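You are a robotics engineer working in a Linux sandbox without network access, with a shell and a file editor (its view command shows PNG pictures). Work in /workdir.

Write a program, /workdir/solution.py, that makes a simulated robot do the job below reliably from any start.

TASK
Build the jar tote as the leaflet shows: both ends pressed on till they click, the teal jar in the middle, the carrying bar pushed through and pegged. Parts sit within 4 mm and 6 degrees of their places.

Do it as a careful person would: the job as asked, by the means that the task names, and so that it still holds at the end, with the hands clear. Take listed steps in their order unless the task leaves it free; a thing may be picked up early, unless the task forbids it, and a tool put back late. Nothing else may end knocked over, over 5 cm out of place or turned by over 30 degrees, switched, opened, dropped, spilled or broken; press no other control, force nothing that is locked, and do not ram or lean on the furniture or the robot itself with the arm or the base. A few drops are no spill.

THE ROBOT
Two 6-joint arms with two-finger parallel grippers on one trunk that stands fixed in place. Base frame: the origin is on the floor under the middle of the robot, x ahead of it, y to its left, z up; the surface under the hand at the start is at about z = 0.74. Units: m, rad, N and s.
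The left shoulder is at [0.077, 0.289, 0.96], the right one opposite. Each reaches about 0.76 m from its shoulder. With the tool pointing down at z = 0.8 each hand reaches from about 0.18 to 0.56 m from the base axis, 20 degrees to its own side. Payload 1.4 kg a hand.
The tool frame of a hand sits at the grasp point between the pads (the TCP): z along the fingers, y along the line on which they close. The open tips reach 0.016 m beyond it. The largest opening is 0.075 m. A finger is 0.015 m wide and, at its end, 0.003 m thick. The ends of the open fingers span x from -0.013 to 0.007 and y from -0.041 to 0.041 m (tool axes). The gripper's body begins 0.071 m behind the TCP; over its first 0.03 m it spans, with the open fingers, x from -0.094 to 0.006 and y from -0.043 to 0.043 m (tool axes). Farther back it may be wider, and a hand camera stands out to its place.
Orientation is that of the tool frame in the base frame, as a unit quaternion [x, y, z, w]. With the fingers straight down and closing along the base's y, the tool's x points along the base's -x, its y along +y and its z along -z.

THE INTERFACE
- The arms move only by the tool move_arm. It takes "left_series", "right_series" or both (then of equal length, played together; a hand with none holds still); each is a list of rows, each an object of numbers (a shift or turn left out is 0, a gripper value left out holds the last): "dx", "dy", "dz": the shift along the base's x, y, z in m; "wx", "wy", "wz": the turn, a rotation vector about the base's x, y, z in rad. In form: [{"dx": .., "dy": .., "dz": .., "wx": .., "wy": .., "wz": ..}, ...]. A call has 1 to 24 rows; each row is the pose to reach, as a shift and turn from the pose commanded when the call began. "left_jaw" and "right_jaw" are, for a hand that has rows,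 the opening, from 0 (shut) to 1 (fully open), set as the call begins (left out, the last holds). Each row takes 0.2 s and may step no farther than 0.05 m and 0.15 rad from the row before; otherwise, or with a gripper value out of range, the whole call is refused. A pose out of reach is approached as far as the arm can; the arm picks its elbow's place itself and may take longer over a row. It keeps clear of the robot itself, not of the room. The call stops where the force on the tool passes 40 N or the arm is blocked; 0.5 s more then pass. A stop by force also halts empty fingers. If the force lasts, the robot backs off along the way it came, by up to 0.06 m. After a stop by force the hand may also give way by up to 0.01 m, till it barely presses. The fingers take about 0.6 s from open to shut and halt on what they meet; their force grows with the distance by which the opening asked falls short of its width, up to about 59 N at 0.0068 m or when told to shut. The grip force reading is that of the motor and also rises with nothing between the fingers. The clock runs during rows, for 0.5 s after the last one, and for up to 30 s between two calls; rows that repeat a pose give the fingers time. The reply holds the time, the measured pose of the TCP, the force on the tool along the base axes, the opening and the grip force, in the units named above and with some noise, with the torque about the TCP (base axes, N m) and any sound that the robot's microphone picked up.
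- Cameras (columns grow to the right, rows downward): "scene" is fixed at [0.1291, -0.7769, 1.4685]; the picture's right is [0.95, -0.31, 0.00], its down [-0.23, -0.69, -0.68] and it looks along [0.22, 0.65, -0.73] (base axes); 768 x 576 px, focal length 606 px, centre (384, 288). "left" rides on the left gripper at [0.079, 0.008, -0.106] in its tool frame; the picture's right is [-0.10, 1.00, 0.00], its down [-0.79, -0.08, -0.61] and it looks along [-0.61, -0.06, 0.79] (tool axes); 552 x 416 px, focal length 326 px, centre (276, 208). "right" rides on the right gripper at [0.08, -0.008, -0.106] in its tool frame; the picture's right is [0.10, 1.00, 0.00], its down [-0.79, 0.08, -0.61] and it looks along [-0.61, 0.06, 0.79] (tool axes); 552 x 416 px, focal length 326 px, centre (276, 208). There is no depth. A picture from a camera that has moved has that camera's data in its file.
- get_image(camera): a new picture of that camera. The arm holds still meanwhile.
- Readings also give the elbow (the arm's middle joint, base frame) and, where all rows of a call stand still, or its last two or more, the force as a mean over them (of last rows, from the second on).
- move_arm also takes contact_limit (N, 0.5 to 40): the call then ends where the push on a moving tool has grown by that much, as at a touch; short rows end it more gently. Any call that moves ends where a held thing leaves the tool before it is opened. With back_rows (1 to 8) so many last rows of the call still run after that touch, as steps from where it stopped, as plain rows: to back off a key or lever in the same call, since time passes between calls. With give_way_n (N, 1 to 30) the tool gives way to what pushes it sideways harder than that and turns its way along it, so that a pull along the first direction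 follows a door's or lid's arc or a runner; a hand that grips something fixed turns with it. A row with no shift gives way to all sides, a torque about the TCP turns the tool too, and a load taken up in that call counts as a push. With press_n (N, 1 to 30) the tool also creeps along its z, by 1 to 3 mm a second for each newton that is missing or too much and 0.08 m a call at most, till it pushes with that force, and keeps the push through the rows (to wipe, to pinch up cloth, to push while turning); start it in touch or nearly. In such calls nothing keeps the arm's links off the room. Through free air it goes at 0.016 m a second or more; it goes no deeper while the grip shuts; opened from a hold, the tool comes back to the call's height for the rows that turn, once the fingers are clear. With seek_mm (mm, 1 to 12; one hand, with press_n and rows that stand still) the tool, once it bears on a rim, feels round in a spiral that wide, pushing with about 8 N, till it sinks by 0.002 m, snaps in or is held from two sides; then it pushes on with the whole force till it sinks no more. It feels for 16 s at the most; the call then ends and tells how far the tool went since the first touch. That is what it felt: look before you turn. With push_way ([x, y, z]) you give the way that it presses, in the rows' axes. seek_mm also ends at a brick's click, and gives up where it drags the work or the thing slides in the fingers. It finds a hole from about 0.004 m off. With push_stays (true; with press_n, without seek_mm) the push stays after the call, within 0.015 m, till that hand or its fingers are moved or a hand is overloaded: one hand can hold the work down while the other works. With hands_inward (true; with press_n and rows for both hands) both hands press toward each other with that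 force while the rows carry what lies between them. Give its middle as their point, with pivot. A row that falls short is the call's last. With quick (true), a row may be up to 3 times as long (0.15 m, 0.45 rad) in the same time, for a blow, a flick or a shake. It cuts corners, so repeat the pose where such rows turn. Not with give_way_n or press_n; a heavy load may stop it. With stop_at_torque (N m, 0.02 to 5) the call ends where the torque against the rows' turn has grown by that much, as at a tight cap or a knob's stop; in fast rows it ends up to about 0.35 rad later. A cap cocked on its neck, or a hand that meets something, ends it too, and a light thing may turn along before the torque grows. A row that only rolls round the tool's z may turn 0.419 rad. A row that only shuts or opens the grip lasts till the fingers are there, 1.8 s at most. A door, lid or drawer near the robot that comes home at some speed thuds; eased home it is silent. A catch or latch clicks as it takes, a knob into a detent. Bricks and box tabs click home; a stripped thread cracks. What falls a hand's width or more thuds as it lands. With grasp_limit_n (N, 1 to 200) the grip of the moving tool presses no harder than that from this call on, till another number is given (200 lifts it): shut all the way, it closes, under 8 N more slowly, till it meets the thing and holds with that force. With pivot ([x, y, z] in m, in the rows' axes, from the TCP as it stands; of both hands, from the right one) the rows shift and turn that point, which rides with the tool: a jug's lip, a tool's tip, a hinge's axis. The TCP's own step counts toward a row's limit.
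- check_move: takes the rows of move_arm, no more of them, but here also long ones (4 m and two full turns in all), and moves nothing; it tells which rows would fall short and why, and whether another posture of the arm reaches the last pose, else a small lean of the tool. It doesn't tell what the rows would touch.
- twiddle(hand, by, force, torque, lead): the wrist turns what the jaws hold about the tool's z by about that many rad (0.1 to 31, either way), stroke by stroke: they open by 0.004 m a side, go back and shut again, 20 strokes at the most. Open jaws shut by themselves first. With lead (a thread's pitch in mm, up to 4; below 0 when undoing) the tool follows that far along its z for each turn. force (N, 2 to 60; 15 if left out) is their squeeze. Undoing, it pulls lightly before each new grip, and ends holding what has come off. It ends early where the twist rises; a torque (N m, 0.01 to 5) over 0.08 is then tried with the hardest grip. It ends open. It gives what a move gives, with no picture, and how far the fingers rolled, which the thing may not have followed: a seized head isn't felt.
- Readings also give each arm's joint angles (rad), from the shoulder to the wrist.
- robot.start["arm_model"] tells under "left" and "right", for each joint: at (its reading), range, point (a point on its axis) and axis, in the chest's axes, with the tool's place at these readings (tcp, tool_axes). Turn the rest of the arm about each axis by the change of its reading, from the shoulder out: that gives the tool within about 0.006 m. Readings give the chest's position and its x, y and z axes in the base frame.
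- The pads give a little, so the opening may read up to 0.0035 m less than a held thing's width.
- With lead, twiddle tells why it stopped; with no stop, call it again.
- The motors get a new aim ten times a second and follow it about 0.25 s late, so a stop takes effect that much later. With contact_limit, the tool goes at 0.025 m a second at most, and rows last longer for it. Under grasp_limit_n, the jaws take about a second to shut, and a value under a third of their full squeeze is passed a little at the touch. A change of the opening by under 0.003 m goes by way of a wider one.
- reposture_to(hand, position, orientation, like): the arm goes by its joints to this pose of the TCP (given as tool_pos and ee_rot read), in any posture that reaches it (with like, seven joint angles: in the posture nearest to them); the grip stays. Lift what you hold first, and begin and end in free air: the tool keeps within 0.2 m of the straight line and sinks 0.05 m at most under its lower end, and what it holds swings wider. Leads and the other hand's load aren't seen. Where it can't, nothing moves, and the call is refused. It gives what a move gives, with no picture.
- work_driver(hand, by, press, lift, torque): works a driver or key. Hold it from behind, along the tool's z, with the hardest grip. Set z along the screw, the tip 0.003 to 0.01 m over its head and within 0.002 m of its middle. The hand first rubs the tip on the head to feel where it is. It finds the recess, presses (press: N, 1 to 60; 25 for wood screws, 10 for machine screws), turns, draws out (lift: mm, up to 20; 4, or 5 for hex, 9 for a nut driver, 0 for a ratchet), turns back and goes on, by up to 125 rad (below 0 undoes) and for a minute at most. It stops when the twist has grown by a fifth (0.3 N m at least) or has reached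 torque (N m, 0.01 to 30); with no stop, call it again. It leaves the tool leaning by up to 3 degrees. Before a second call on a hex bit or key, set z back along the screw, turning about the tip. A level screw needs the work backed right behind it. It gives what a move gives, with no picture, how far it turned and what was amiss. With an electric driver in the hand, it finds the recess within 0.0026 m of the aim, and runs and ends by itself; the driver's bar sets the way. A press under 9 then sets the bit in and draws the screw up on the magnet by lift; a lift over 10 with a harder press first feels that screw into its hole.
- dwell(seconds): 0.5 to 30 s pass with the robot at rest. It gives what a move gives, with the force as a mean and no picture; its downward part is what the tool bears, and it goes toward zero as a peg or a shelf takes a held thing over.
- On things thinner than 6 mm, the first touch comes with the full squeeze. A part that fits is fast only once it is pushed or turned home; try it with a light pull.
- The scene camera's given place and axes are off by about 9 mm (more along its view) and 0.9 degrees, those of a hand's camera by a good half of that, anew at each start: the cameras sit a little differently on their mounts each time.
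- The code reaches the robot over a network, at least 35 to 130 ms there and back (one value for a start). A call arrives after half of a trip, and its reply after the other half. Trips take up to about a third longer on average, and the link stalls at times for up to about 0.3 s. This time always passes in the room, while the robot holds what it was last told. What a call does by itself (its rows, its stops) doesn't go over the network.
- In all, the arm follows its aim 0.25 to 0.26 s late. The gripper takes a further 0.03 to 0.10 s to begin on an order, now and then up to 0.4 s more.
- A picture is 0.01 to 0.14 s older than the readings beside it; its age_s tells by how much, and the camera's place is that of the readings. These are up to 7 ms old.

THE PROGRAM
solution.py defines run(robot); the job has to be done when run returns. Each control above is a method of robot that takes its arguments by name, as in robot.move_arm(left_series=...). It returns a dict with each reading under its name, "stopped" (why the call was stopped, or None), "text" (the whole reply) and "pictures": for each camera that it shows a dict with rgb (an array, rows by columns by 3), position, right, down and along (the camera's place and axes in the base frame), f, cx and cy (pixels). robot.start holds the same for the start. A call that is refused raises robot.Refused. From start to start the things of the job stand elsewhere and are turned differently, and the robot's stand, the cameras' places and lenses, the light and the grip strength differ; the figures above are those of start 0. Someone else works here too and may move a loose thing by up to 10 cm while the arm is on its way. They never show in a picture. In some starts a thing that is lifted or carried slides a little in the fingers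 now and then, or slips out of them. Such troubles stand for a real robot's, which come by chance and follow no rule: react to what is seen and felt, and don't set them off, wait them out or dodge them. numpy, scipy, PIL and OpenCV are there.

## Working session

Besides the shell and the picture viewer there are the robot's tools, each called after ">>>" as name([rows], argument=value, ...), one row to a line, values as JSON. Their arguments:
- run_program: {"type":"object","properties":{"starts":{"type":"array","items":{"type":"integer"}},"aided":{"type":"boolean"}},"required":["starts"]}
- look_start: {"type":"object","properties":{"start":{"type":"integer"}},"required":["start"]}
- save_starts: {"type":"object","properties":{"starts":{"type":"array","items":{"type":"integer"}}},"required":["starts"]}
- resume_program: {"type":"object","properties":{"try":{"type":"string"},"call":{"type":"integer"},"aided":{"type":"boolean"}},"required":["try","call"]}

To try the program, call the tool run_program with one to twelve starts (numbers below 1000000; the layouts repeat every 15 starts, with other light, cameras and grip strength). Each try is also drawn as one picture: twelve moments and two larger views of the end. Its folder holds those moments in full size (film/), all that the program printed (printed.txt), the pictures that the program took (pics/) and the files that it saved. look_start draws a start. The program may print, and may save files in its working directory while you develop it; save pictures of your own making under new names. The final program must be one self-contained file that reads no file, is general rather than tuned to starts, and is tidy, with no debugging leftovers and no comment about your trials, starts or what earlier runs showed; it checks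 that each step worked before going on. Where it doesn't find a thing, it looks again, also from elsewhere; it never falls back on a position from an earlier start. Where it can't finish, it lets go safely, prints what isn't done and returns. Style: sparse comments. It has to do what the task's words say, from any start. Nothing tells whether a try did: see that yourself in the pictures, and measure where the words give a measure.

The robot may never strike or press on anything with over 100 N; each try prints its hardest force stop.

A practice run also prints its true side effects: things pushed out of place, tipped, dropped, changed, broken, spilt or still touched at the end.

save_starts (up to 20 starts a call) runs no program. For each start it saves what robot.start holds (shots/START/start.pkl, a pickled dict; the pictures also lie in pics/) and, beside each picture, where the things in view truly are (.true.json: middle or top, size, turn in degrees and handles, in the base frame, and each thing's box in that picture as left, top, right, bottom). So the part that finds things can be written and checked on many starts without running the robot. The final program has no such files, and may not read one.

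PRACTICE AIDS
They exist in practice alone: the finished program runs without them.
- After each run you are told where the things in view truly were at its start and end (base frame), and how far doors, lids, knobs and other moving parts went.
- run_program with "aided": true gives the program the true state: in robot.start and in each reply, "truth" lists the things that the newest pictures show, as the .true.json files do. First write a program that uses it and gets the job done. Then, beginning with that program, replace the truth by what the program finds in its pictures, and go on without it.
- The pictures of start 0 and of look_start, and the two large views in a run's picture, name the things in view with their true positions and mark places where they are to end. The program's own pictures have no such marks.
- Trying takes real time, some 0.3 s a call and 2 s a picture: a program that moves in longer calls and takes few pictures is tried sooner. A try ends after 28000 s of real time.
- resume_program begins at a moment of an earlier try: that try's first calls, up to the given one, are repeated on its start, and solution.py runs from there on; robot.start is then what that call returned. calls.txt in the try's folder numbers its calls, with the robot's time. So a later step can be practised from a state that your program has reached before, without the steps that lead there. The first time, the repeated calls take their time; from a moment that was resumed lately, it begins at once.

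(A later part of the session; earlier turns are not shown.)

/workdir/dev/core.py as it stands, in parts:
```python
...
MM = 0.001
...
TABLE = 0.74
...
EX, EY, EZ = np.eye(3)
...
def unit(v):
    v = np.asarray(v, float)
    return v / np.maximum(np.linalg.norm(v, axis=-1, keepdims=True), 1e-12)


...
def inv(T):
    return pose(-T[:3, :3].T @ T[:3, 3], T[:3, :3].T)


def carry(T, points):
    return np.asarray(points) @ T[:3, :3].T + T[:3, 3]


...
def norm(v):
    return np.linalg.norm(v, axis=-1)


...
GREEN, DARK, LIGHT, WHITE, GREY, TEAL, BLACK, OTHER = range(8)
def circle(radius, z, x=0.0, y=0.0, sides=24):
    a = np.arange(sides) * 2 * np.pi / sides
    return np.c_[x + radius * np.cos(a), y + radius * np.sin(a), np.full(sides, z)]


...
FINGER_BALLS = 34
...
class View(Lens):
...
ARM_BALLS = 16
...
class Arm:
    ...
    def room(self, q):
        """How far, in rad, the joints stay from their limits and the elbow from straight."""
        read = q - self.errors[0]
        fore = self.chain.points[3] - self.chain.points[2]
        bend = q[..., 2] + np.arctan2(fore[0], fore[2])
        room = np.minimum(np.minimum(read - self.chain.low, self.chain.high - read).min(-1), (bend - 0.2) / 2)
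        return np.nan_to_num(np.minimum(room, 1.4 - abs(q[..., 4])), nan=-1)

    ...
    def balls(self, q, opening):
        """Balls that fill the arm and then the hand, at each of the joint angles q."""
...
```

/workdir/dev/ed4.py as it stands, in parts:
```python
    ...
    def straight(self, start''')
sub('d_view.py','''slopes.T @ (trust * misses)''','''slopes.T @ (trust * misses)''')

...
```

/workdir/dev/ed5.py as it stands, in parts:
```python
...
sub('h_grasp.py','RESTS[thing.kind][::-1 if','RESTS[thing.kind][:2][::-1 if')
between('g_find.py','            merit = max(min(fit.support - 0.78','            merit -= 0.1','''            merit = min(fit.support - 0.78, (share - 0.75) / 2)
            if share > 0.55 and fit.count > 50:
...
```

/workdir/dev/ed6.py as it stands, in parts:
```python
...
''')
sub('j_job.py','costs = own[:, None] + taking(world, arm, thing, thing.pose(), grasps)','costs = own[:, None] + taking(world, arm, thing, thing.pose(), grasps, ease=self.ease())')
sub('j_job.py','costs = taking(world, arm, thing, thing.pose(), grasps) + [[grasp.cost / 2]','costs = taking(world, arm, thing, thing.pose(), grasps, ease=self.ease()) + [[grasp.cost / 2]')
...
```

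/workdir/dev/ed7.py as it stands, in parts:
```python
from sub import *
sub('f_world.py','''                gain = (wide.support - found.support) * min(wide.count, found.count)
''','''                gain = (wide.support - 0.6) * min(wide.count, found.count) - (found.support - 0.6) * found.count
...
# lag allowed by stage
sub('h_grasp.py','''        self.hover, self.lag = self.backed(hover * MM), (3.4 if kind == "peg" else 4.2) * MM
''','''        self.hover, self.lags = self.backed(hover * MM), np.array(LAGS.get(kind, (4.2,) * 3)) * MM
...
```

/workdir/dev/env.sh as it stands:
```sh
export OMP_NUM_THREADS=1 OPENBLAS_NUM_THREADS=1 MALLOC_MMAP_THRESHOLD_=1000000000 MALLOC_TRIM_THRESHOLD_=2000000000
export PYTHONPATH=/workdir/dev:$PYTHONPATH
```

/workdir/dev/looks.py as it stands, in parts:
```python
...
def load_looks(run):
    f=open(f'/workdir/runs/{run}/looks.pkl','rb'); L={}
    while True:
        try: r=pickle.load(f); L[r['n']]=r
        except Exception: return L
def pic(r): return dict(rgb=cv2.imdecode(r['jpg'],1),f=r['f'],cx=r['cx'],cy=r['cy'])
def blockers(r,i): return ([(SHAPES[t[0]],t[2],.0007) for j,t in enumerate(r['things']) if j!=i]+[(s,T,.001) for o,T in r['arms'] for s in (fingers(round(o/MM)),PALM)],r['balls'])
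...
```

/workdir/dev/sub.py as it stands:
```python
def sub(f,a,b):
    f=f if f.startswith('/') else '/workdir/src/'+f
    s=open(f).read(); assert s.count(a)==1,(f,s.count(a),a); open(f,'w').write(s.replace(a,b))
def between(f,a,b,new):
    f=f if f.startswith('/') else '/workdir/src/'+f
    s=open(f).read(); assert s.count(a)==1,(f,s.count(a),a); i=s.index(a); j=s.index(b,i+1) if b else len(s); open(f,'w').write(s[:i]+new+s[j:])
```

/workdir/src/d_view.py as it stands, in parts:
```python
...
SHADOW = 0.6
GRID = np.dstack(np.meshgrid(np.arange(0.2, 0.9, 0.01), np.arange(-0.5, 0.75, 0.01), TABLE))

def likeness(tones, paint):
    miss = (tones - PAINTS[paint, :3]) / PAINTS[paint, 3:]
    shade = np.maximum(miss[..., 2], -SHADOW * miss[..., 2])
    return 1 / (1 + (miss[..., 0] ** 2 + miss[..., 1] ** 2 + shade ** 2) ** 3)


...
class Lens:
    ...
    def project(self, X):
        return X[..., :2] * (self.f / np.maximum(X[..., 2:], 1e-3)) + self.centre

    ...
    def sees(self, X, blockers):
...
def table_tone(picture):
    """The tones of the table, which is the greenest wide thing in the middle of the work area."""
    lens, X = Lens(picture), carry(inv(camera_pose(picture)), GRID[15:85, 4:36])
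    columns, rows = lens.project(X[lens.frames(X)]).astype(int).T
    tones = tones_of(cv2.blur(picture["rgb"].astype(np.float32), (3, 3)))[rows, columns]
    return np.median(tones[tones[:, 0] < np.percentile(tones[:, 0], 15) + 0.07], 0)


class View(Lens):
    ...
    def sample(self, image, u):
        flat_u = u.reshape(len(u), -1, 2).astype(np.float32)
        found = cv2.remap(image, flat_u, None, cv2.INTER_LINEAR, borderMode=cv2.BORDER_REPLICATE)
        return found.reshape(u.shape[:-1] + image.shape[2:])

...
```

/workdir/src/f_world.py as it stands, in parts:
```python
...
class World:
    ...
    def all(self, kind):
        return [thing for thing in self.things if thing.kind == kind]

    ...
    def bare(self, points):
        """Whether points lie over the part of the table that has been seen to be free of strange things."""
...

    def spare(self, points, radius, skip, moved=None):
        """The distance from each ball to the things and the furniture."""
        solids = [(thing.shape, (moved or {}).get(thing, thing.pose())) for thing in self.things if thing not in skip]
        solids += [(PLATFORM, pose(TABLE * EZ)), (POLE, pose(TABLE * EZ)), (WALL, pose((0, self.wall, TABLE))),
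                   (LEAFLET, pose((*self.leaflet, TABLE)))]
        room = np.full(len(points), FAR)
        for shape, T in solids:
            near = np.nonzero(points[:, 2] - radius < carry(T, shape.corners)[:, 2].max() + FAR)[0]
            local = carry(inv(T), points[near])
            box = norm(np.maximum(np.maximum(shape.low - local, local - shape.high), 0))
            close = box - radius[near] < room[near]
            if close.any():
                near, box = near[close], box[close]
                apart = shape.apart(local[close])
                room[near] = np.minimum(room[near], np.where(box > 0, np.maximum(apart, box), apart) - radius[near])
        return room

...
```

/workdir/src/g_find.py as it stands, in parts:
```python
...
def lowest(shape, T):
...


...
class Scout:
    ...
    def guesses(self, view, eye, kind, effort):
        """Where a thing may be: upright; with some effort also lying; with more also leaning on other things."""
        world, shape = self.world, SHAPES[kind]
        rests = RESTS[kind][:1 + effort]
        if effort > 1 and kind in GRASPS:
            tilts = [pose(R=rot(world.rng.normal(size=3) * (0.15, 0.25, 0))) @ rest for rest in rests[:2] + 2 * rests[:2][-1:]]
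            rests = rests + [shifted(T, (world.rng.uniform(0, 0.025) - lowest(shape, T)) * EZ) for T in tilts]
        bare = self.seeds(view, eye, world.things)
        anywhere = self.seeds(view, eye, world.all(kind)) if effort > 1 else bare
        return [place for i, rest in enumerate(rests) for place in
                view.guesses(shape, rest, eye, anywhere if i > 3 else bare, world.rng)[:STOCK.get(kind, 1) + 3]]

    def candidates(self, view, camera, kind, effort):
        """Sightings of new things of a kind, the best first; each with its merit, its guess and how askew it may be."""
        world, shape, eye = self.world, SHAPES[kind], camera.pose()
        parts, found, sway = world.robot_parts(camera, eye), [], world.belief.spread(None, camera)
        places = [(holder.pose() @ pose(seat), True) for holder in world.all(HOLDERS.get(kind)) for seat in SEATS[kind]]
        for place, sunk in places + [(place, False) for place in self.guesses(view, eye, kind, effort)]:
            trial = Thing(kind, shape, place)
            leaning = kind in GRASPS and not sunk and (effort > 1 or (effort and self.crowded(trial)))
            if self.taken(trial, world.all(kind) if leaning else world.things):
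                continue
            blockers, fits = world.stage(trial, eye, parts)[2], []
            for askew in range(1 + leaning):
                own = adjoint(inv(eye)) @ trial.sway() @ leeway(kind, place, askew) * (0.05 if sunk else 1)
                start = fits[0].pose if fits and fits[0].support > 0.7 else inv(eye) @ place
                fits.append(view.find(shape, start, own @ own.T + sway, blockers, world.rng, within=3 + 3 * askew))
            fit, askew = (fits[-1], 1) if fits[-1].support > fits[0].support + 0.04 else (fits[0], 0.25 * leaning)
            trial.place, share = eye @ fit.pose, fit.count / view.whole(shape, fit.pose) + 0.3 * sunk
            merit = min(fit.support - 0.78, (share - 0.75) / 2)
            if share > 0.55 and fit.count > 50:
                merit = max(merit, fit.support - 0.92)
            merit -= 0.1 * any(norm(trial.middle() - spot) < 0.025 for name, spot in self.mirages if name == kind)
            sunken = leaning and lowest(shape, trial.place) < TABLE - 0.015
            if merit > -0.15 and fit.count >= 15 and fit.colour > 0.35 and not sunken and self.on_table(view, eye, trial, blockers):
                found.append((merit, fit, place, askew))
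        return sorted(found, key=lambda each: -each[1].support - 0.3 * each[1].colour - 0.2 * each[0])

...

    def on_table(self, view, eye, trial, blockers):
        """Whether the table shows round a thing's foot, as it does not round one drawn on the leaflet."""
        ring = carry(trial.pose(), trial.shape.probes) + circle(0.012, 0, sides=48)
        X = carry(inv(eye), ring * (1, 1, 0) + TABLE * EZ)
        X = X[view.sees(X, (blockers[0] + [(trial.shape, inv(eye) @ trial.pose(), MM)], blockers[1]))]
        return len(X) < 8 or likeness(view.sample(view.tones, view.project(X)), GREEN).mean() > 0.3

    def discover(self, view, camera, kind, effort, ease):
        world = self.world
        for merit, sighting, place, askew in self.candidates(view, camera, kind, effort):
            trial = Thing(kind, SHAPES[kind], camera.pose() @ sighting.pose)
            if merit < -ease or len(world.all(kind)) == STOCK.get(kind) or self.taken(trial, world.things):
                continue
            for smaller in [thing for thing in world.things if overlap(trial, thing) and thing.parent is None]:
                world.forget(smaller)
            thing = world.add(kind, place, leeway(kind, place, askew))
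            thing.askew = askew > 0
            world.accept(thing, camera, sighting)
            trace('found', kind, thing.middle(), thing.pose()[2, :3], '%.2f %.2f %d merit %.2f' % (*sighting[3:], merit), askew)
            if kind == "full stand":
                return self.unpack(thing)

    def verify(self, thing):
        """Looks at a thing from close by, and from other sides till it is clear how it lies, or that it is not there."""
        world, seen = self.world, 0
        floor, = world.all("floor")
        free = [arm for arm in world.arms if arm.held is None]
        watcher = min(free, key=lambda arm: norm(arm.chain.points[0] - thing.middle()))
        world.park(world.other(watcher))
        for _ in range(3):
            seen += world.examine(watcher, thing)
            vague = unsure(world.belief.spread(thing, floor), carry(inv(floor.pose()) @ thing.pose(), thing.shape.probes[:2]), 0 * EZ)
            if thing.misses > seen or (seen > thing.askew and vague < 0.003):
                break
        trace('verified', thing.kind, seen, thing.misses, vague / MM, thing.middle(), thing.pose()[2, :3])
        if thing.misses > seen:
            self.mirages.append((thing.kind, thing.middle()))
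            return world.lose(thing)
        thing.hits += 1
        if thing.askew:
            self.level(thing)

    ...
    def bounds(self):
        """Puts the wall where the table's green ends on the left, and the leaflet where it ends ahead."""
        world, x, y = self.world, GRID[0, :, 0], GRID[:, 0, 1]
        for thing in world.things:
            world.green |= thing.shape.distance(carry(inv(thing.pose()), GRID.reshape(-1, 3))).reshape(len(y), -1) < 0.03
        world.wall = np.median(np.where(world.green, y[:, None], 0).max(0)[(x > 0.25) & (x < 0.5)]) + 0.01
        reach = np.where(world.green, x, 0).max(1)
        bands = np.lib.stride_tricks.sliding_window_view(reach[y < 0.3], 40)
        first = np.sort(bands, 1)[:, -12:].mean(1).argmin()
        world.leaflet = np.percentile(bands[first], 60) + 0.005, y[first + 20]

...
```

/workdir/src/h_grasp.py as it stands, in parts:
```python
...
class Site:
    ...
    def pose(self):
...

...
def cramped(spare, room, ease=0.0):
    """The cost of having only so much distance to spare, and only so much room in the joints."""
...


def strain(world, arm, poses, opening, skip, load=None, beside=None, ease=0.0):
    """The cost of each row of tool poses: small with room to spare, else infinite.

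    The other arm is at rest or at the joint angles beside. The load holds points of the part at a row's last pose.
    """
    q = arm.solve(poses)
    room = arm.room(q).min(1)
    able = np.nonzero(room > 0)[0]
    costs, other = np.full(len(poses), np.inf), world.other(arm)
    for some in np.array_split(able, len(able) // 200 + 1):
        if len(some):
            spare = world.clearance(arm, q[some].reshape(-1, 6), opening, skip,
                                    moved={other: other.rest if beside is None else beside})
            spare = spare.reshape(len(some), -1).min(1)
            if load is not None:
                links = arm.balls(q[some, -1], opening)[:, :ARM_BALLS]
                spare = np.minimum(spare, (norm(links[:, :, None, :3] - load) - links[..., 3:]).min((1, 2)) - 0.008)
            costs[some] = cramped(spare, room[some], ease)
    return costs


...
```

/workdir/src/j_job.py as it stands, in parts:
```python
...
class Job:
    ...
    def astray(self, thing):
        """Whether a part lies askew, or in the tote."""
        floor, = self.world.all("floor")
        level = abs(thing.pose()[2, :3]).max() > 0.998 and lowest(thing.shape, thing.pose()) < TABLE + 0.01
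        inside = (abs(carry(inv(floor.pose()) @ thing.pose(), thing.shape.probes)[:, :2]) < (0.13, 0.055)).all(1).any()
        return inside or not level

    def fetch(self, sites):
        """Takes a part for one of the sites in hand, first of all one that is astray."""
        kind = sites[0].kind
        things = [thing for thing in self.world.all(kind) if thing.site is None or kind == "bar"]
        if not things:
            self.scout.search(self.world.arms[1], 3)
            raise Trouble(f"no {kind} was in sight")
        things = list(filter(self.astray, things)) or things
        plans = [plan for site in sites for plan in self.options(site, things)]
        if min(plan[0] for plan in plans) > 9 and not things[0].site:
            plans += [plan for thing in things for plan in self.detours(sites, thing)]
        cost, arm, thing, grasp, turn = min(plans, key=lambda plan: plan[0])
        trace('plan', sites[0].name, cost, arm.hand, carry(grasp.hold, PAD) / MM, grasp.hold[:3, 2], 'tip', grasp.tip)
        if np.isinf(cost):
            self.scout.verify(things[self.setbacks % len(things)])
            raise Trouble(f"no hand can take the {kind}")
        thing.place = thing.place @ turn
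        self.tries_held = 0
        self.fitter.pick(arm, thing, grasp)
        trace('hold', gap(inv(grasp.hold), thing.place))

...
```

View /workdir/dev/m1.png

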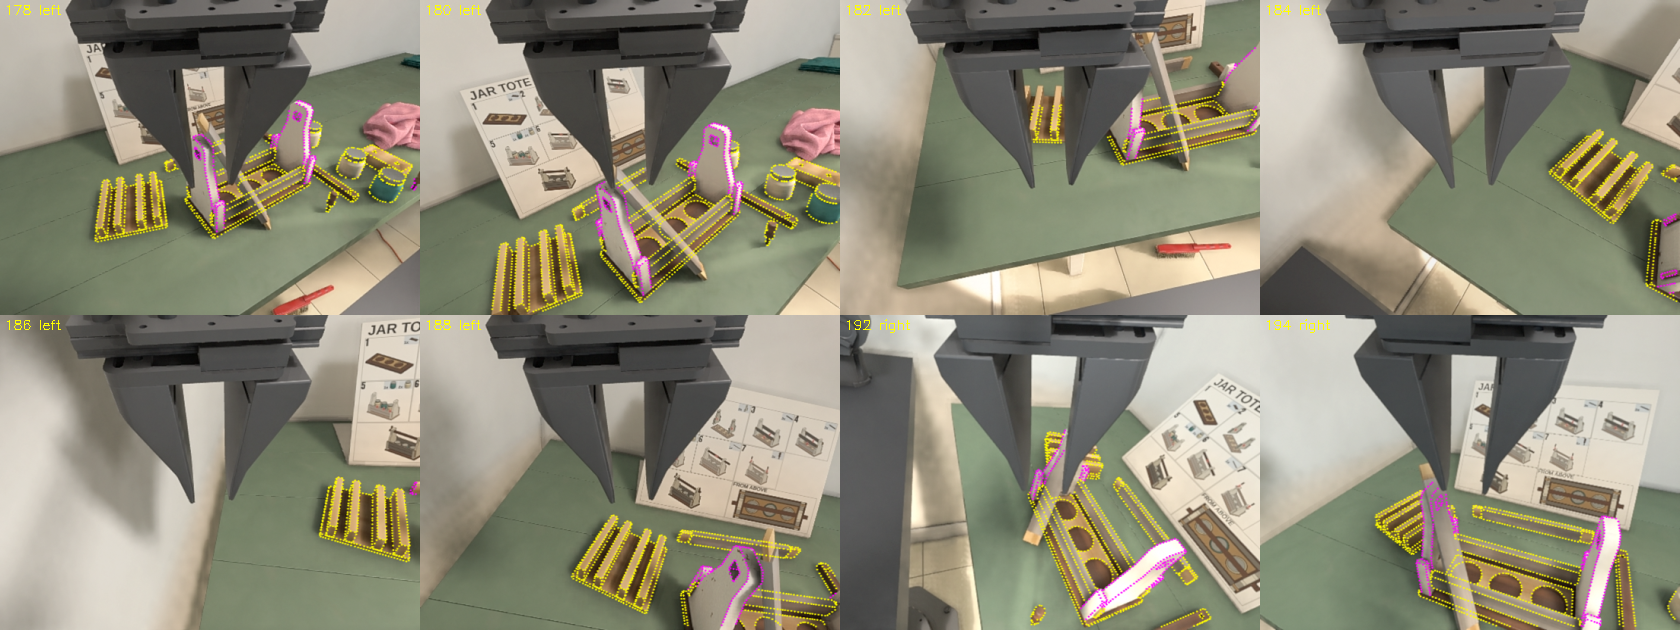

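```bash
cd /workdir/dev; cat > ed8.py <<'EOF'
from sub import *
sub('d_view.py','np.arange(-0.5, 0.75, 0.01)','np.arange(-0.7, 0.75, 0.01)')
sub('d_view.py','GRID[15:85, 4:36]','GRID[35:105, 4:36]')
sub('g_find.py','''        reach = np.where(world.green, x, 0).max(1)
        bands = np.lib.stride_tricks.sliding_window_view(reach[y < 0.3], 40)
''','''        middle = (y > -0.5) & (y < 0.3)
        bands = np.lib.stride_tricks.sliding_window_view(np.where(world.green, x, 0).max(1)[middle], 40)
''')
sub('g_find.py','y[first + 20]','y[middle][first + 20]')
sub('f_world.py','''    def spare(self, points, radius, skip, moved=None):''','''    def intruding(self, balls):
        """How far balls dip toward the rest of the table, where anything may lie."""
        strange = ~self.bare(balls[..., :3]) & (balls[..., 0] > 0.27)
        return (np.maximum(TABLE + 0.07 - balls[..., 2] + balls[..., 3], 0) * strange).max(-1)

    def spare(self, points, radius, skip, moved=None):''')
between('h_grasp.py','''            if load is not None:
                links''','    return costs','''            balls = arm.balls(q[some, -1], opening)
            if load is not None:
                links = balls[:, :ARM_BALLS]
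                spare = np.minimum(spare, (norm(links[:, :, None, :3] - load) - links[..., 3:]).min((1, 2)) - 0.008)
            costs[some] = cramped(spare, room[some], ease) + world.intruding(balls[:, :-FINGER_BALLS]) / 0.012
''')
sub('g_find.py','world.rng.normal(size=3) * (0.15, 0.25, 0))) @ rest for rest in rests[:2] + 2 * rests[:2][-1:]]','world.rng.normal(size=3) * (0.15, 0.25 * (effort - 1) ** 1.5, 0))) @ rest\n                     for rest in rests[:2] + 2 * rests[:2][-1:]]')
sub('g_find.py','''            sunken = leaning and lowest(shape, trial.place) < TABLE - 0.015
            if merit > -0.15 and fit.count >= 15 and fit.colour > 0.35 and not sunken and self.on_table(view, eye, trial, blockers):
''','''            absurd = leaning and (lowest(shape, trial.place) < TABLE - 0.015 or (kind == "peg" and self.in_tote(trial)))
            if (merit > -0.15 and fit.count >= 15 and fit.colour > 0.35 and not absurd
                    and self.surroundings(view, eye, trial, blockers) > (0.6 if leaning else 0.3)):
''')
between('g_find.py','    def on_table(self','    def discover','''    def in_tote(self, thing):
        floor, = self.world.all("floor")
        return (abs(carry(inv(floor.pose()) @ thing.pose(), thing.shape.probes)[:, :2]) < (0.13, 0.055)).all(1).any()

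    def surroundings(self, view, eye, trial, blockers):
        """How well the table shows round a thing's foot, as it does not round one drawn on the leaflet."""
        ring = carry(trial.pose(), trial.shape.probes) + circle(0.012, 0, sides=48)
        X = carry(inv(eye), ring * (1, 1, 0) + TABLE * EZ)
        X = X[view.sees(X, (blockers[0] + [(trial.shape, inv(eye) @ trial.pose(), MM)], blockers[1]))]
        return 1 if len(X) < 8 else likeness(view.sample(view.tones, view.project(X)), GREEN).mean()

''')
sub('g_find.py','''        if thing.misses > seen:
            self.mirages''','''        if thing.misses > seen or not seen:
            self.mirages''')
between('j_job.py','''        floor, = self.world.all("floor")
        level = abs''','    def fetch','''        level = abs(thing.pose()[2, :3]).max() > 0.998 and lowest(thing.shape, thing.pose()) < TABLE + 0.01
        return self.scout.in_tote(thing) or not level

''')
EOF
python ed8.py; python build.py footer.py; . ./env.sh; python -c "import core"; cp -r ../src ../src_031
```

```text
2534 lines
```

>>> run_program(starts=[200,201,202,203,204,205,206,207])

```text
start 200: the program ran to its end; ended at 945 s after 482 calls; force stops 0; side effects: none; picture: runs/032_start200/film.png
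truly, at the start (base frame, m): tote floor middle [0.443, 0.0, 0.751], turned 85.0 degrees; turned peg middle [0.26, -0.102, 0.766], turned -31.0 degrees; turned peg middle [0.326, -0.102, 0.766], turned -88.0 degrees; side slat middle [0.547, -0.019, 0.754], turned -91.0 degrees; side slat middle [0.593, 0.04, 0.754], turned -86.0 degrees; side slat middle [0.32, 0.291, 0.754], turned -90.0 degrees; side slat middle [0.354, 0.331, 0.754], turned 92.0 degrees; painted jar middle [0.517, -0.261, 0.77], turned 152.0 degrees; painted jar middle [0.317, -0.278, 0.77], turned 114.0 degrees; painted jar middle [0.43, -0.247, 0.77], turned -84.0 degrees; carrying bar middle [0.477, -0.174, 0.748], turned -2.0 degrees; tote end middle [0.503, 0.318, 0.833], turned -102.0 degrees; tote end middle [0.488, 0.25, 0.833], turned -102.0 degrees; slotted stand middle [0.496, 0.284, 0.758], turned -102.0 degrees; peg block middle [0.345, -0.355, 0.754], turned -90.0 degrees
truly, at the end (base frame, m): tote floor middle [0.443, 0.0, 0.751], turned 85.0 degrees; turned peg middle [0.455, 0.129, 0.91], turned 1.0 degrees; turned peg middle [0.432, -0.133, 0.91], turned -106.0 degrees; side slat middle [0.4, 0.004, 0.808], turned -95.0 degrees; side slat middle [0.487, -0.004, 0.808], turned -95.0 degrees; side slat middle [0.4, 0.004, 0.78], turned 85.0 degrees; side slat middle [0.486, -0.004, 0.78], turned -95.0 degrees; painted jar middle [0.437, -0.066, 0.782], turned 175.0 degrees; painted jar middle [0.443, 0.001, 0.782], turned 56.0 degrees; painted jar middle [0.45, 0.068, 0.782], turned 46.0 degrees; carrying bar middle [0.443, -0.003, 0.897], turned -95.0 degrees; tote end middle [0.433, -0.115, 0.838], turned 85.0 degrees; tote end middle [0.454, 0.114, 0.838], turned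 -95.0 degrees; peg block middle [0.345, -0.355, 0.754], turned -90.0 degrees; small pink t-shirt middle [0.422, -0.556, 0.766]; slotted stand middle [0.496, 0.284, 0.758], turned -102.0 degrees
The tote is built.

start 201: the program ran to its end; ended at 947 s after 485 calls; force stops 0; side effects: none; picture: runs/032_start201/film.png
truly, at the start (base frame, m): tote floor middle [0.411, -0.039, 0.751], turned -88.0 degrees; turned peg middle [0.303, -0.434, 0.772], turned -88.0 degrees; turned peg middle [0.276, -0.116, 0.766], turned -175.0 degrees; side slat middle [0.515, -0.064, 0.754], turned -88.0 degrees; side slat middle [0.585, -0.037, 0.754], turned -94.0 degrees; side slat middle [0.292, 0.061, 0.754], turned -82.0 degrees; side slat middle [0.431, 0.275, 0.754], turned 103.0 degrees; painted jar middle [0.524, -0.344, 0.77], turned 28.0 degrees; painted jar middle [0.297, -0.328, 0.77], turned 0.0 degrees; painted jar middle [0.388, -0.311, 0.77], turned 3.0 degrees; carrying bar middle [0.436, -0.241, 0.748], turned 1.0 degrees; tote end middle [0.579, 0.259, 0.833], turned -102.0 degrees; tote end middle [0.564, 0.19, 0.833], turned -102.0 degrees; slotted stand middle [0.572, 0.225, 0.758], turned -102.0 degrees; peg block middle [0.321, -0.41, 0.754], turned -103.0 degrees
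truly, at the end (base frame, m): tote floor middle [0.41, -0.039, 0.751], turned -88.0 degrees; turned peg middle [0.416, -0.171, 0.91], turned -30.0 degrees; turned peg middle [0.405, 0.091, 0.91], turned -162.0 degrees; side slat middle [0.453, -0.037, 0.78], turned -88.0 degrees; side slat middle [0.453, -0.037, 0.808], turned -88.0 degrees; side slat middle [0.367, -0.04, 0.78], turned -88.0 degrees; side slat middle [0.367, -0.04, 0.808], turned -88.0 degrees; painted jar middle [0.409, 0.03, 0.782], turned 67.0 degrees; painted jar middle [0.411, -0.039, 0.782], turned 26.0 degrees; painted jar middle [0.412, -0.106, 0.782], turned -163.0 degrees; carrying bar middle [0.41, -0.04, 0.897], turned -88.0 degrees; tote end middle [0.406, 0.076, 0.838], turned -88.0 degrees; tote end middle [0.414, -0.154, 0.838], turned -88.0 degrees; peg block middle [0.321, -0.41, 0.754], turned -103.0 degrees; small pink t-shirt middle [0.422, -0.606, 0.766]; slotted stand middle [0.572, 0.225, 0.758], turned -102.0 degrees
The tote is built.

start 202: the program ran to its end; ended at 2380 s after 1295 calls; force stops 0; side effects: none; picture: runs/032_start202/film.png
truly, at the start (base frame, m): tote floor middle [0.368, 0.015, 0.751], turned -88.0 degrees; turned peg middle [0.39, -0.306, 0.766], turned 72.0 degrees; turned peg middle [0.213, -0.256, 0.766], turned 147.0 degrees; side slat middle [0.591, -0.016, 0.754], turned -82.0 degrees; side slat middle [0.527, 0.064, 0.754], turned -83.0 degrees; side slat middle [0.246, 0.156, 0.754], turned -94.0 degrees; side slat middle [0.305, 0.392, 0.754], turned 98.0 degrees; painted jar middle [0.535, -0.219, 0.77], turned 97.0 degrees; painted jar middle [0.28, -0.214, 0.77], turned -10.0 degrees; painted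 jar middle [0.444, -0.239, 0.77], turned -130.0 degrees; carrying bar middle [0.398, -0.147, 0.748], turned 0.0 degrees; tote end middle [0.427, 0.333, 0.833], turned -79.0 degrees; tote end middle [0.441, 0.264, 0.833], turned -79.0 degrees; slotted stand middle [0.434, 0.299, 0.758], turned -79.0 degrees; peg block middle [0.295, -0.305, 0.754], turned -90.0 degrees; leaflet middle [0.729, 0.033, 0.873], turned -90.0 degrees
truly, at the end (base frame, m): tote floor middle [0.369, 0.013, 0.751], turned -88.0 degrees; turned peg middle [0.405, -0.204, 0.747], turned -82.0 degrees; turned peg middle [0.274, 0.117, 0.747], turned 7.0 degrees; side slat middle [0.412, 0.015, 0.808], turned -88.0 degrees; side slat middle [0.326, 0.012, 0.808], turned -88.0 degrees; side slat middle [0.412, 0.015, 0.78], turned -88.0 degrees; side slat middle [0.326, 0.011, 0.78], turned -88.0 degrees; painted jar middle [0.368, 0.081, 0.782], turned -101.0 degrees; painted jar middle [0.369, 0.014, 0.782], turned 51.0 degrees; painted jar middle [0.373, -0.053, 0.782], turned 47.0 degrees; carrying bar middle [0.369, 0.015, 0.897], turned -88.0 degrees; tote end middle [0.365, 0.128, 0.838], turned 92.0 degrees; tote end middle [0.373, -0.102, 0.838], turned -88.0 degrees; small pink t-shirt middle [0.372, -0.506, 0.766]; slotted stand middle [0.434, 0.299, 0.758], turned -79.0 degrees; peg block middle [0.295, -0.305, 0.754], turned -90.0 degrees
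Setback: the bar is not where it was.
Setback: the peg does not go in.
Setback: the peg does not go in.
Setback: the peg does not go in.
Setback: the peg does not go in.
Setback: the peg does not go in.
Setback: the peg does not go in.
Setback: the peg does not go in.
Setback: the peg does not go in.
Setback: the peg does not go in.
Setback: the peg does not go in.
Not done: peg, peg

start 203: the program ran to its end; ended at 882 s after 455 calls; force stops 0; side effects: none; picture: runs/032_start203/film.png
truly, at the start (base frame, m): tote floor middle [0.434, -0.069, 0.751], turned -87.0 degrees; turned peg middle [0.262, -0.386, 0.766], turned 23.0 degrees; turned peg middle [0.313, -0.175, 0.766], turned 57.0 degrees; side slat middle [0.542, -0.076, 0.754], turned 90.0 degrees; side slat middle [0.605, -0.067, 0.754], turned -87.0 degrees; side slat middle [0.276, 0.215, 0.754], turned -89.0 degrees; side slat middle [0.5, 0.33, 0.754], turned -177.0 degrees; painted jar middle [0.508, -0.329, 0.77], turned 102.0 degrees; painted jar middle [0.285, -0.311, 0.77], turned -35.0 degrees; painted jar middle [0.37, -0.313, 0.77], turned -27.0 degrees; carrying bar middle [0.45, -0.245, 0.748], turned 0.0 degrees; tote end middle [0.531, 0.201, 0.833], turned -106.0 degrees; tote end middle [0.512, 0.134, 0.833], turned -106.0 degrees; slotted stand middle [0.521, 0.168, 0.758], turned -106.0 degrees; peg block middle [0.345, -0.405, 0.754], turned -90.0 degrees
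truly, at the end (base frame, m): tote floor middle [0.434, -0.07, 0.751], turned -87.0 degrees; turned peg middle [0.442, -0.201, 0.91], turned 42.0 degrees; turned peg middle [0.429, 0.062, 0.91], turned 57.0 degrees; side slat middle [0.478, -0.067, 0.808], turned 93.0 degrees; side slat middle [0.391, -0.072, 0.808], turned -87.0 degrees; side slat middle [0.477, -0.067, 0.78], turned -87.0 degrees; side slat middle [0.391, -0.072, 0.78], turned 93.0 degrees; painted jar middle [0.431, -0.002, 0.782], turned -128.0 degrees; painted jar middle [0.434, -0.068, 0.782], turned -59.0 degrees; painted jar middle [0.437, -0.137, 0.782], turned 176.0 degrees; carrying bar middle [0.435, -0.069, 0.897], turned -87.0 degrees; tote end middle [0.429, 0.045, 0.838], turned -87.0 degrees; tote end middle [0.44, -0.184, 0.838], turned -87.0 degrees; peg block middle [0.345, -0.405, 0.754], turned -90.0 degrees; small pink t-shirt middle [0.422, -0.606, 0.766]; slotted stand middle [0.52, 0.165, 0.758], turned -106.0 degrees
Setback: the jar is not where it was.
The tote is built.

start 204: the program ran to its end; ended at 1005 s after 512 calls; force stops 0; side effects: none; picture: runs/032_start204/film.png
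truly, at the start (base frame, m): tote floor middle [0.425, -0.077, 0.751], turned -125.0 degrees; turned peg middle [0.326, -0.49, 0.766], turned 66.0 degrees; turned peg middle [0.485, -0.491, 0.766], turned -12.0 degrees; side slat middle [0.514, 0.097, 0.754], turned 3.0 degrees; side slat middle [0.595, -0.083, 0.754], turned -80.0 degrees; side slat middle [0.404, 0.278, 0.754], turned 83.0 degrees; side slat middle [0.324, 0.222, 0.754], turned -94.0 degrees; painted jar middle [0.562, -0.339, 0.77], turned 12.0 degrees; painted jar middle [0.333, -0.335, 0.77], turned 10.0 degrees; painted jar middle [0.453, -0.31, 0.77], turned 18.0 degrees; carrying bar middle [0.454, -0.244, 0.748], turned -1.0 degrees; tote end middle [0.535, 0.275, 0.833], turned -69.0 degrees; tote end middle [0.56, 0.209, 0.833], turned -69.0 degrees; slotted stand middle [0.547, 0.242, 0.758], turned -69.0 degrees; peg block middle [0.345, -0.405, 0.754], turned -90.0 degrees
truly, at the end (base frame, m): tote floor middle [0.424, -0.075, 0.751], turned -126.0 degrees; turned peg middle [0.502, 0.033, 0.91], turned 113.0 degrees; side slat middle [0.46, -0.1, 0.808], turned 54.0 degrees; side slat middle [0.459, -0.1, 0.78], turned -125.0 degrees; side slat middle [0.389, -0.049, 0.808], turned 54.0 degrees; side slat middle [0.389, -0.05, 0.78], turned -125.0 degrees; painted jar middle [0.464, -0.019, 0.782], turned 120.0 degrees; painted jar middle [0.425, -0.075, 0.782], turned -24.0 degrees; painted jar middle [0.384, -0.13, 0.782], turned 78.0 degrees; carrying bar middle [0.425, -0.074, 0.897], turned 55.0 degrees; tote end middle [0.357, -0.169, 0.838], turned -125.0 degrees; tote end middle [0.491, 0.019, 0.838], turned -126.0 degrees; peg block middle [0.345, -0.405, 0.754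], turned -90.0 degrees; small pink t-shirt middle [0.422, -0.606, 0.766]; slotted stand middle [0.547, 0.243, 0.758], turned -69.0 degrees
The tote is built.

start 205: the program ran to its end; ended at 847 s after 450 calls; force stops 0; side effects: none; picture: runs/032_start205/film.png
truly, at the start (base frame, m): tote floor middle [0.422, -0.079, 0.751], turned -91.0 degrees; turned peg middle [0.296, -0.146, 0.766], turned 76.0 degrees; turned peg middle [0.299, -0.476, 0.766], turned -126.0 degrees; side slat middle [0.552, -0.05, 0.754], turned 93.0 degrees; side slat middle [0.616, -0.087, 0.754], turned -95.0 degrees; side slat middle [0.287, 0.134, 0.754], turned -93.0 degrees; side slat middle [0.354, 0.225, 0.754], turned -87.0 degrees; painted jar middle [0.57, -0.322, 0.77], turned 25.0 degrees; painted jar middle [0.34, -0.313, 0.77], turned 63.0 degrees; painted jar middle [0.452, -0.367, 0.77], turned -31.0 degrees; carrying bar middle [0.505, -0.246, 0.748], turned 1.0 degrees; tote end middle [0.524, 0.238, 0.833], turned -62.0 degrees; tote end middle [0.557, 0.176, 0.833], turned -62.0 degrees; peg block middle [0.345, -0.405, 0.754], turned -90.0 degrees; slotted stand middle [0.54, 0.207, 0.758], turned -62.0 degrees
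truly, at the end (base frame, m): tote floor middle [0.418, -0.077, 0.751], turned -89.0 degrees; turned peg middle [0.416, 0.054, 0.91], turned 67.0 degrees; turned peg middle [0.419, -0.209, 0.91], turned -65.0 degrees; side slat middle [0.375, -0.078, 0.808], turned 91.0 degrees; side slat middle [0.461, -0.075, 0.808], turned -89.0 degrees; side slat middle [0.46, -0.075, 0.78], turned -89.0 degrees; side slat middle [0.374, -0.077, 0.78], turned -89.0 degrees; painted jar middle [0.416, -0.008, 0.782], turned 137.0 degrees; painted jar middle [0.418, -0.076, 0.782], turned 76.0 degrees; painted jar middle [0.419, -0.145, 0.782], turned 68.0 degrees; carrying bar middle [0.418, -0.078, 0.897], turned -89.0 degrees; tote end middle [0.42, -0.192, 0.838], turned -89.0 degrees; tote end middle [0.415, 0.038, 0.838], turned -89.0 degrees; peg block middle [0.345, -0.405, 0.754], turned -90.0 degrees; small pink t-shirt middle [0.422, -0.606, 0.766]; slotted stand middle [0.539, 0.208, 0.758], turned -62.0 degrees
The tote is built.

start 206: the program ran to its end; ended at 880 s after 434 calls; force stops 0; side effects: none; picture: runs/032_start206/film.png
truly, at the start (base frame, m): tote floor middle [0.401, 0.033, 0.751], turned -97.0 degrees; turned peg middle [0.233, -0.411, 0.766], turned 166.0 degrees; side slat middle [0.414, -0.141, 0.754], turned 0.0 degrees; side slat middle [0.562, 0.055, 0.754], turned -79.0 degrees; side slat middle [0.382, 0.306, 0.754], turned 111.0 degrees; side slat middle [0.253, 0.121, 0.754], turned -85.0 degrees; painted jar middle [0.44, -0.263, 0.77], turned -113.0 degrees; painted jar middle [0.249, -0.286, 0.77], turned 173.0 degrees; painted jar middle [0.347, -0.263, 0.77], turned -135.0 degrees; carrying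 bar middle [0.4, -0.195, 0.748], turned 0.0 degrees; tote end middle [0.518, 0.308, 0.833], turned -84.0 degrees; tote end middle [0.525, 0.238, 0.833], turned -84.0 degrees; slotted stand middle [0.521, 0.273, 0.758], turned -84.0 degrees; peg block middle [0.295, -0.355, 0.754], turned -90.0 degrees; leaflet middle [0.713, -0.032, 0.873], turned -91.0 degrees
truly, at the end (base frame, m): tote floor middle [0.401, 0.032, 0.751], turned -97.0 degrees; turned peg middle [0.415, 0.163, 0.91], turned -110.0 degrees; turned peg middle [0.384, -0.097, 0.91], turned -21.0 degrees; side slat middle [0.443, 0.027, 0.808], turned 83.0 degrees; side slat middle [0.358, 0.038, 0.808], turned -97.0 degrees; side slat middle [0.443, 0.027, 0.78], turned 83.0 degrees; side slat middle [0.358, 0.038, 0.78], turned -97.0 degrees; painted jar middle [0.391, -0.035, 0.782], turned 78.0 degrees; painted jar middle [0.401, 0.033, 0.782], turned 126.0 degrees; painted jar middle [0.409, 0.099, 0.782], turned -84.0 degrees; carrying bar middle [0.4, 0.033, 0.897], turned -97.0 degrees; tote end middle [0.415, 0.147, 0.838], turned -97.0 degrees; tote end middle [0.387, -0.082, 0.838], turned -97.0 degrees; peg block middle [0.295, -0.355, 0.754], turned -90.0 degrees; small pink t-shirt middle [0.372, -0.556, 0.766]; slotted stand middle [0.521, 0.273, 0.758], turned -84.0 degrees
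Setback: the right arm was stopped: stopped in row 13 (right hand): the held thing left the tool; the commanded pose is now the measured one.
The tote is built.

start 207: the program ran to its end; ended at 908 s after 456 calls; force stops 0; side effects: none; picture: runs/032_start207/film.png
truly, at the start (base frame, m): tote floor middle [0.319, 0.024, 0.751], turned -113.0 degrees; turned peg middle [0.283, -0.411, 0.766], turned 26.0 degrees; turned peg middle [0.278, -0.313, 0.766], turned -93.0 degrees; side slat middle [0.476, 0.023, 0.754], turned -79.0 degrees; side slat middle [0.586, 0.013, 0.754], turned -89.0 degrees; side slat middle [0.27, 0.322, 0.754], turned 87.0 degrees; side slat middle [0.456, 0.37, 0.754], turned -180.0 degrees; painted jar middle [0.49, -0.283, 0.77], turned -35.0 degrees; painted jar middle [0.283, -0.261, 0.77], turned -168.0 degrees; painted jar middle [0.374, -0.267, 0.77], turned -22.0 degrees; carrying bar middle [0.376, -0.147, 0.748], turned -2.0 degrees; tote end middle [0.411, 0.289, 0.833], turned -88.0 degrees; tote end middle [0.414, 0.219, 0.833], turned -88.0 degrees; slotted stand middle [0.413, 0.254, 0.758], turned -88.0 degrees; peg block middle [0.295, -0.355, 0.754], turned -90.0 degrees; leaflet middle [0.711, -0.024, 0.873], turned -89.0 degrees
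truly, at the end (base frame, m): tote floor middle [0.319, 0.023, 0.751], turned -113.0 degrees; turned peg middle [0.268, -0.097, 0.91], turned -179.0 degrees; turned peg middle [0.37, 0.144, 0.91], turned -106.0 degrees; side slat middle [0.358, 0.006, 0.808], turned -113.0 degrees; side slat middle [0.359, 0.006, 0.78], turned -113.0 degrees; side slat middle [0.279, 0.039, 0.808], turned 67.0 degrees; painted jar middle [0.347, 0.086, 0.782], turned 108.0 degrees; painted jar middle [0.319, 0.023, 0.782], turned 171.0 degrees; painted jar middle [0.293, -0.038, 0.782], turned 123.0 degrees; carrying bar middle [0.319, 0.024, 0.897], turned 67.0 degrees; tote end middle [0.363, 0.129, 0.838], turned -113.0 degrees; tote end middle [0.274, -0.083, 0.838], turned -113.0 degrees; slotted stand middle [0.413, 0.254, 0.758], turned -88.0 degrees; peg block middle [0.295, -0.355, 0.754], turned -90.0 degrees; small pink t-shirt middle [0.372, -0.556, 0.766]
Setback: the right arm was stopped: stopped in row 11 (right hand): the held thing left the tool; the commanded pose is now the measured one.
The tote is built.
```

```bash
cd /workdir/runs/032_start202; ls; ls pics | wc -l; ls pics | sed -n '150,175p' | tr '\n' ' '; grep -c . calls.txt; sed -n '270,275p' calls.txt | cut -c1-150
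```

```text
calls.txt
film
film.png
pics
printed.txt
solution.py
964
1117_left.png 1119_left.json 1119_left.png 1120_left.json 1120_left.png 1123_right.json 1123_right.png 1131_right.json 1131_right.png 1134_right.json 1134_right.png 1136_left.json 1136_left.png 1137_right.json 1137_right.png 1139_right.json 1139_right.png 113_left.json 113_left.png 1142_right.json 1142_right.png 1146_right.json 1146_right.png 1148_left.json 1148_left.png 1149_right.json 1295
270 540.5 s get_image
271 542.8 s move_arm
272 543.8 s move_arm
273 545.6 s move_arm
274 548.1 s move_arm
275 548.2 s get_image
```

View /workdir/runs/032_start202/film.png

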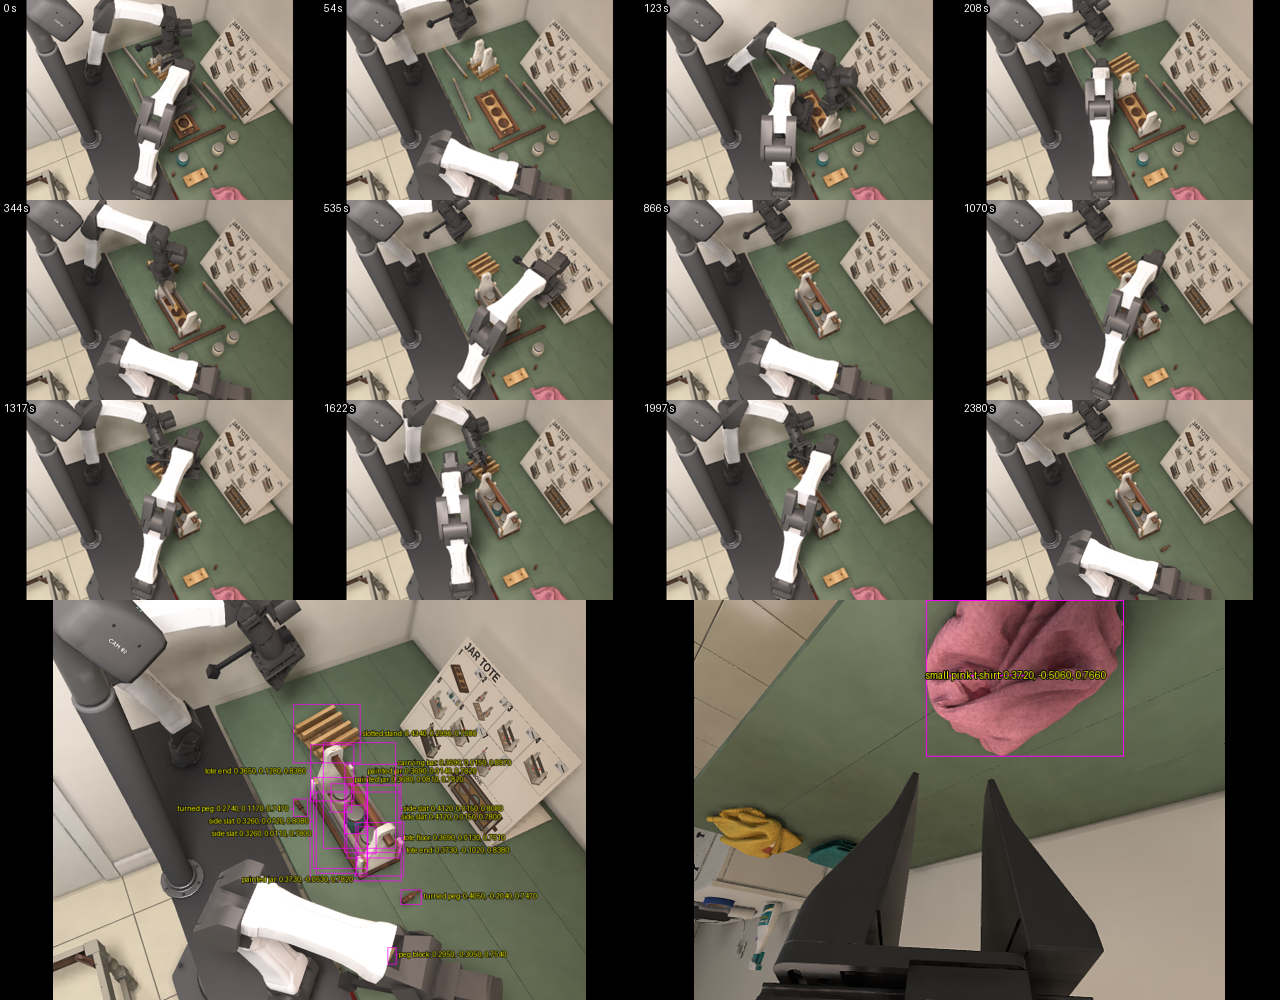

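```bash
cd /workdir/dev; . ./env.sh; cat > raw.py <<'EOF'
"raw.py run size n1 n2 ... : the program's own pictures nearest to these call numbers"
import sys,glob,cv2,numpy as np
fs={int(f.split('/')[-1].split('_')[0]):f for f in glob.glob(f'/workdir/runs/{sys.argv[1]}/pics/*.png')}
size=int(sys.argv[2]); ims=[]
for a in sys.argv[3:]:
    n=min(fs,key=lambda k:abs(k-int(a))); im=cv2.imread(fs[n])
    if 'scene' not in fs[n]: im=im[::-1,::-1]
    im=cv2.resize(im,(size,size*3//4),interpolation=cv2.INTER_AREA).copy(); cv2.putText(im,fs[n].split('/')[-1],(4,14),0,.45,(0,255,255),1); ims.append(im)
k=max(1,min(len(ims),1700//size))
while len(ims)%k: ims.append(ims[0]*0)
cv2.imwrite('/workdir/dev/m1.png',np.vstack([np.hstack(ims[i:i+k]) for i in range(0,len(ims),k)]))
EOF
python raw.py 032_start202 420 300 312 320 330 345 440 460 480
```

```text
(no output)
```

View /workdir/dev/m1.png

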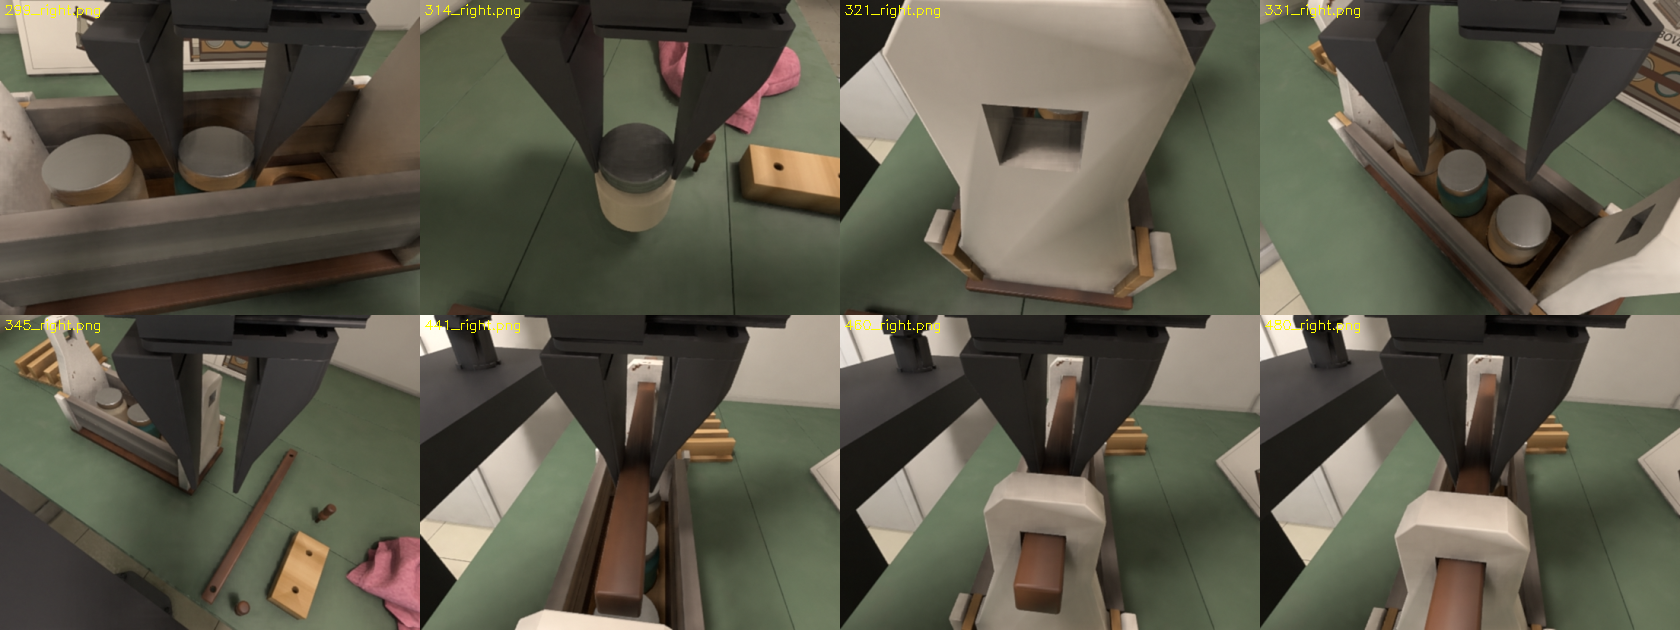

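```bash
cd /workdir/dev; . ./env.sh; cat > t_hole.py <<'EOF'
from looks import *
np.set_printoptions(precision=2,suppress=True,linewidth=200)
rows=[]
for run in ('031_start2','031_start5','031_start9','030_start1','030_start6','030_start7','031_start105'):
    L=load_looks(run)
    for n,r in L.items():
        for i,t in enumerate(r['things']):
            if t[0]=='bar' and t[3]=='+' and (r['eye']@t[2])[2,3]<0.85:
                v=View(pic(r),np.zeros(3)); T=t[2]; bl=blockers(r,i)
                for face,side in itertools.product((EZ,-EZ,EY,-EY),(-1,1)):
                    X=carry(T,np.outer(side*np.r_[108:124:4,128:137:1]*MM,EX)+0.0079*face)
                    cos=-unit(X[-5])@T[:3,:3]@face
                    if cos>0.1 and v.sees(X,bl).all():
                        b=v.sample(v.tones,v.project(X))[:,2]
                        rows.append((abs(face[2]),cos*v.f*0.007/X[-5,2],cos,abs(b[4:]-np.median(b[:4])).max()))
rows=np.array(rows)
for lo,hi in ((0,2),(2,3),(3,4),(4,6),(6,10),(10,99)):
    for z in (1,0):
        s=rows[(rows[:,0]==z)&(rows[:,1]>lo)&(rows[:,1]<=hi),3]
        if len(s): print(lo,hi,'hole' if z else 'plain',len(s),np.percentile(s,[2,10,50,90,98]))
EOF
python t_hole.py
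```

```text
0 2 hole 6 [0.31 0.31 0.49 0.75 0.79]
0 2 plain 49 [0.03 0.04 0.08 0.26 0.48]
2 3 hole 66 [0.27 0.49 0.78 1.3  1.52]
2 3 plain 28 [0.01 0.02 0.07 0.16 0.24]
3 4 hole 63 [0.71 0.91 1.52 1.82 1.93]
3 4 plain 42 [0.01 0.02 0.05 0.15 0.25]
4 6 hole 48 [0.89 1.08 1.5  1.84 1.99]
4 6 plain 50 [0.02 0.02 0.05 0.31 0.49]
6 10 hole 49 [1.07 1.29 1.63 2.19 2.52]
6 10 plain 9 [0.03 0.03 0.09 0.16 0.17]
10 99 hole 8 [1.23 1.26 1.34 2.29 2.39]
10 99 plain 1 [0.03 0.03 0.03 0.03 0.03]
```

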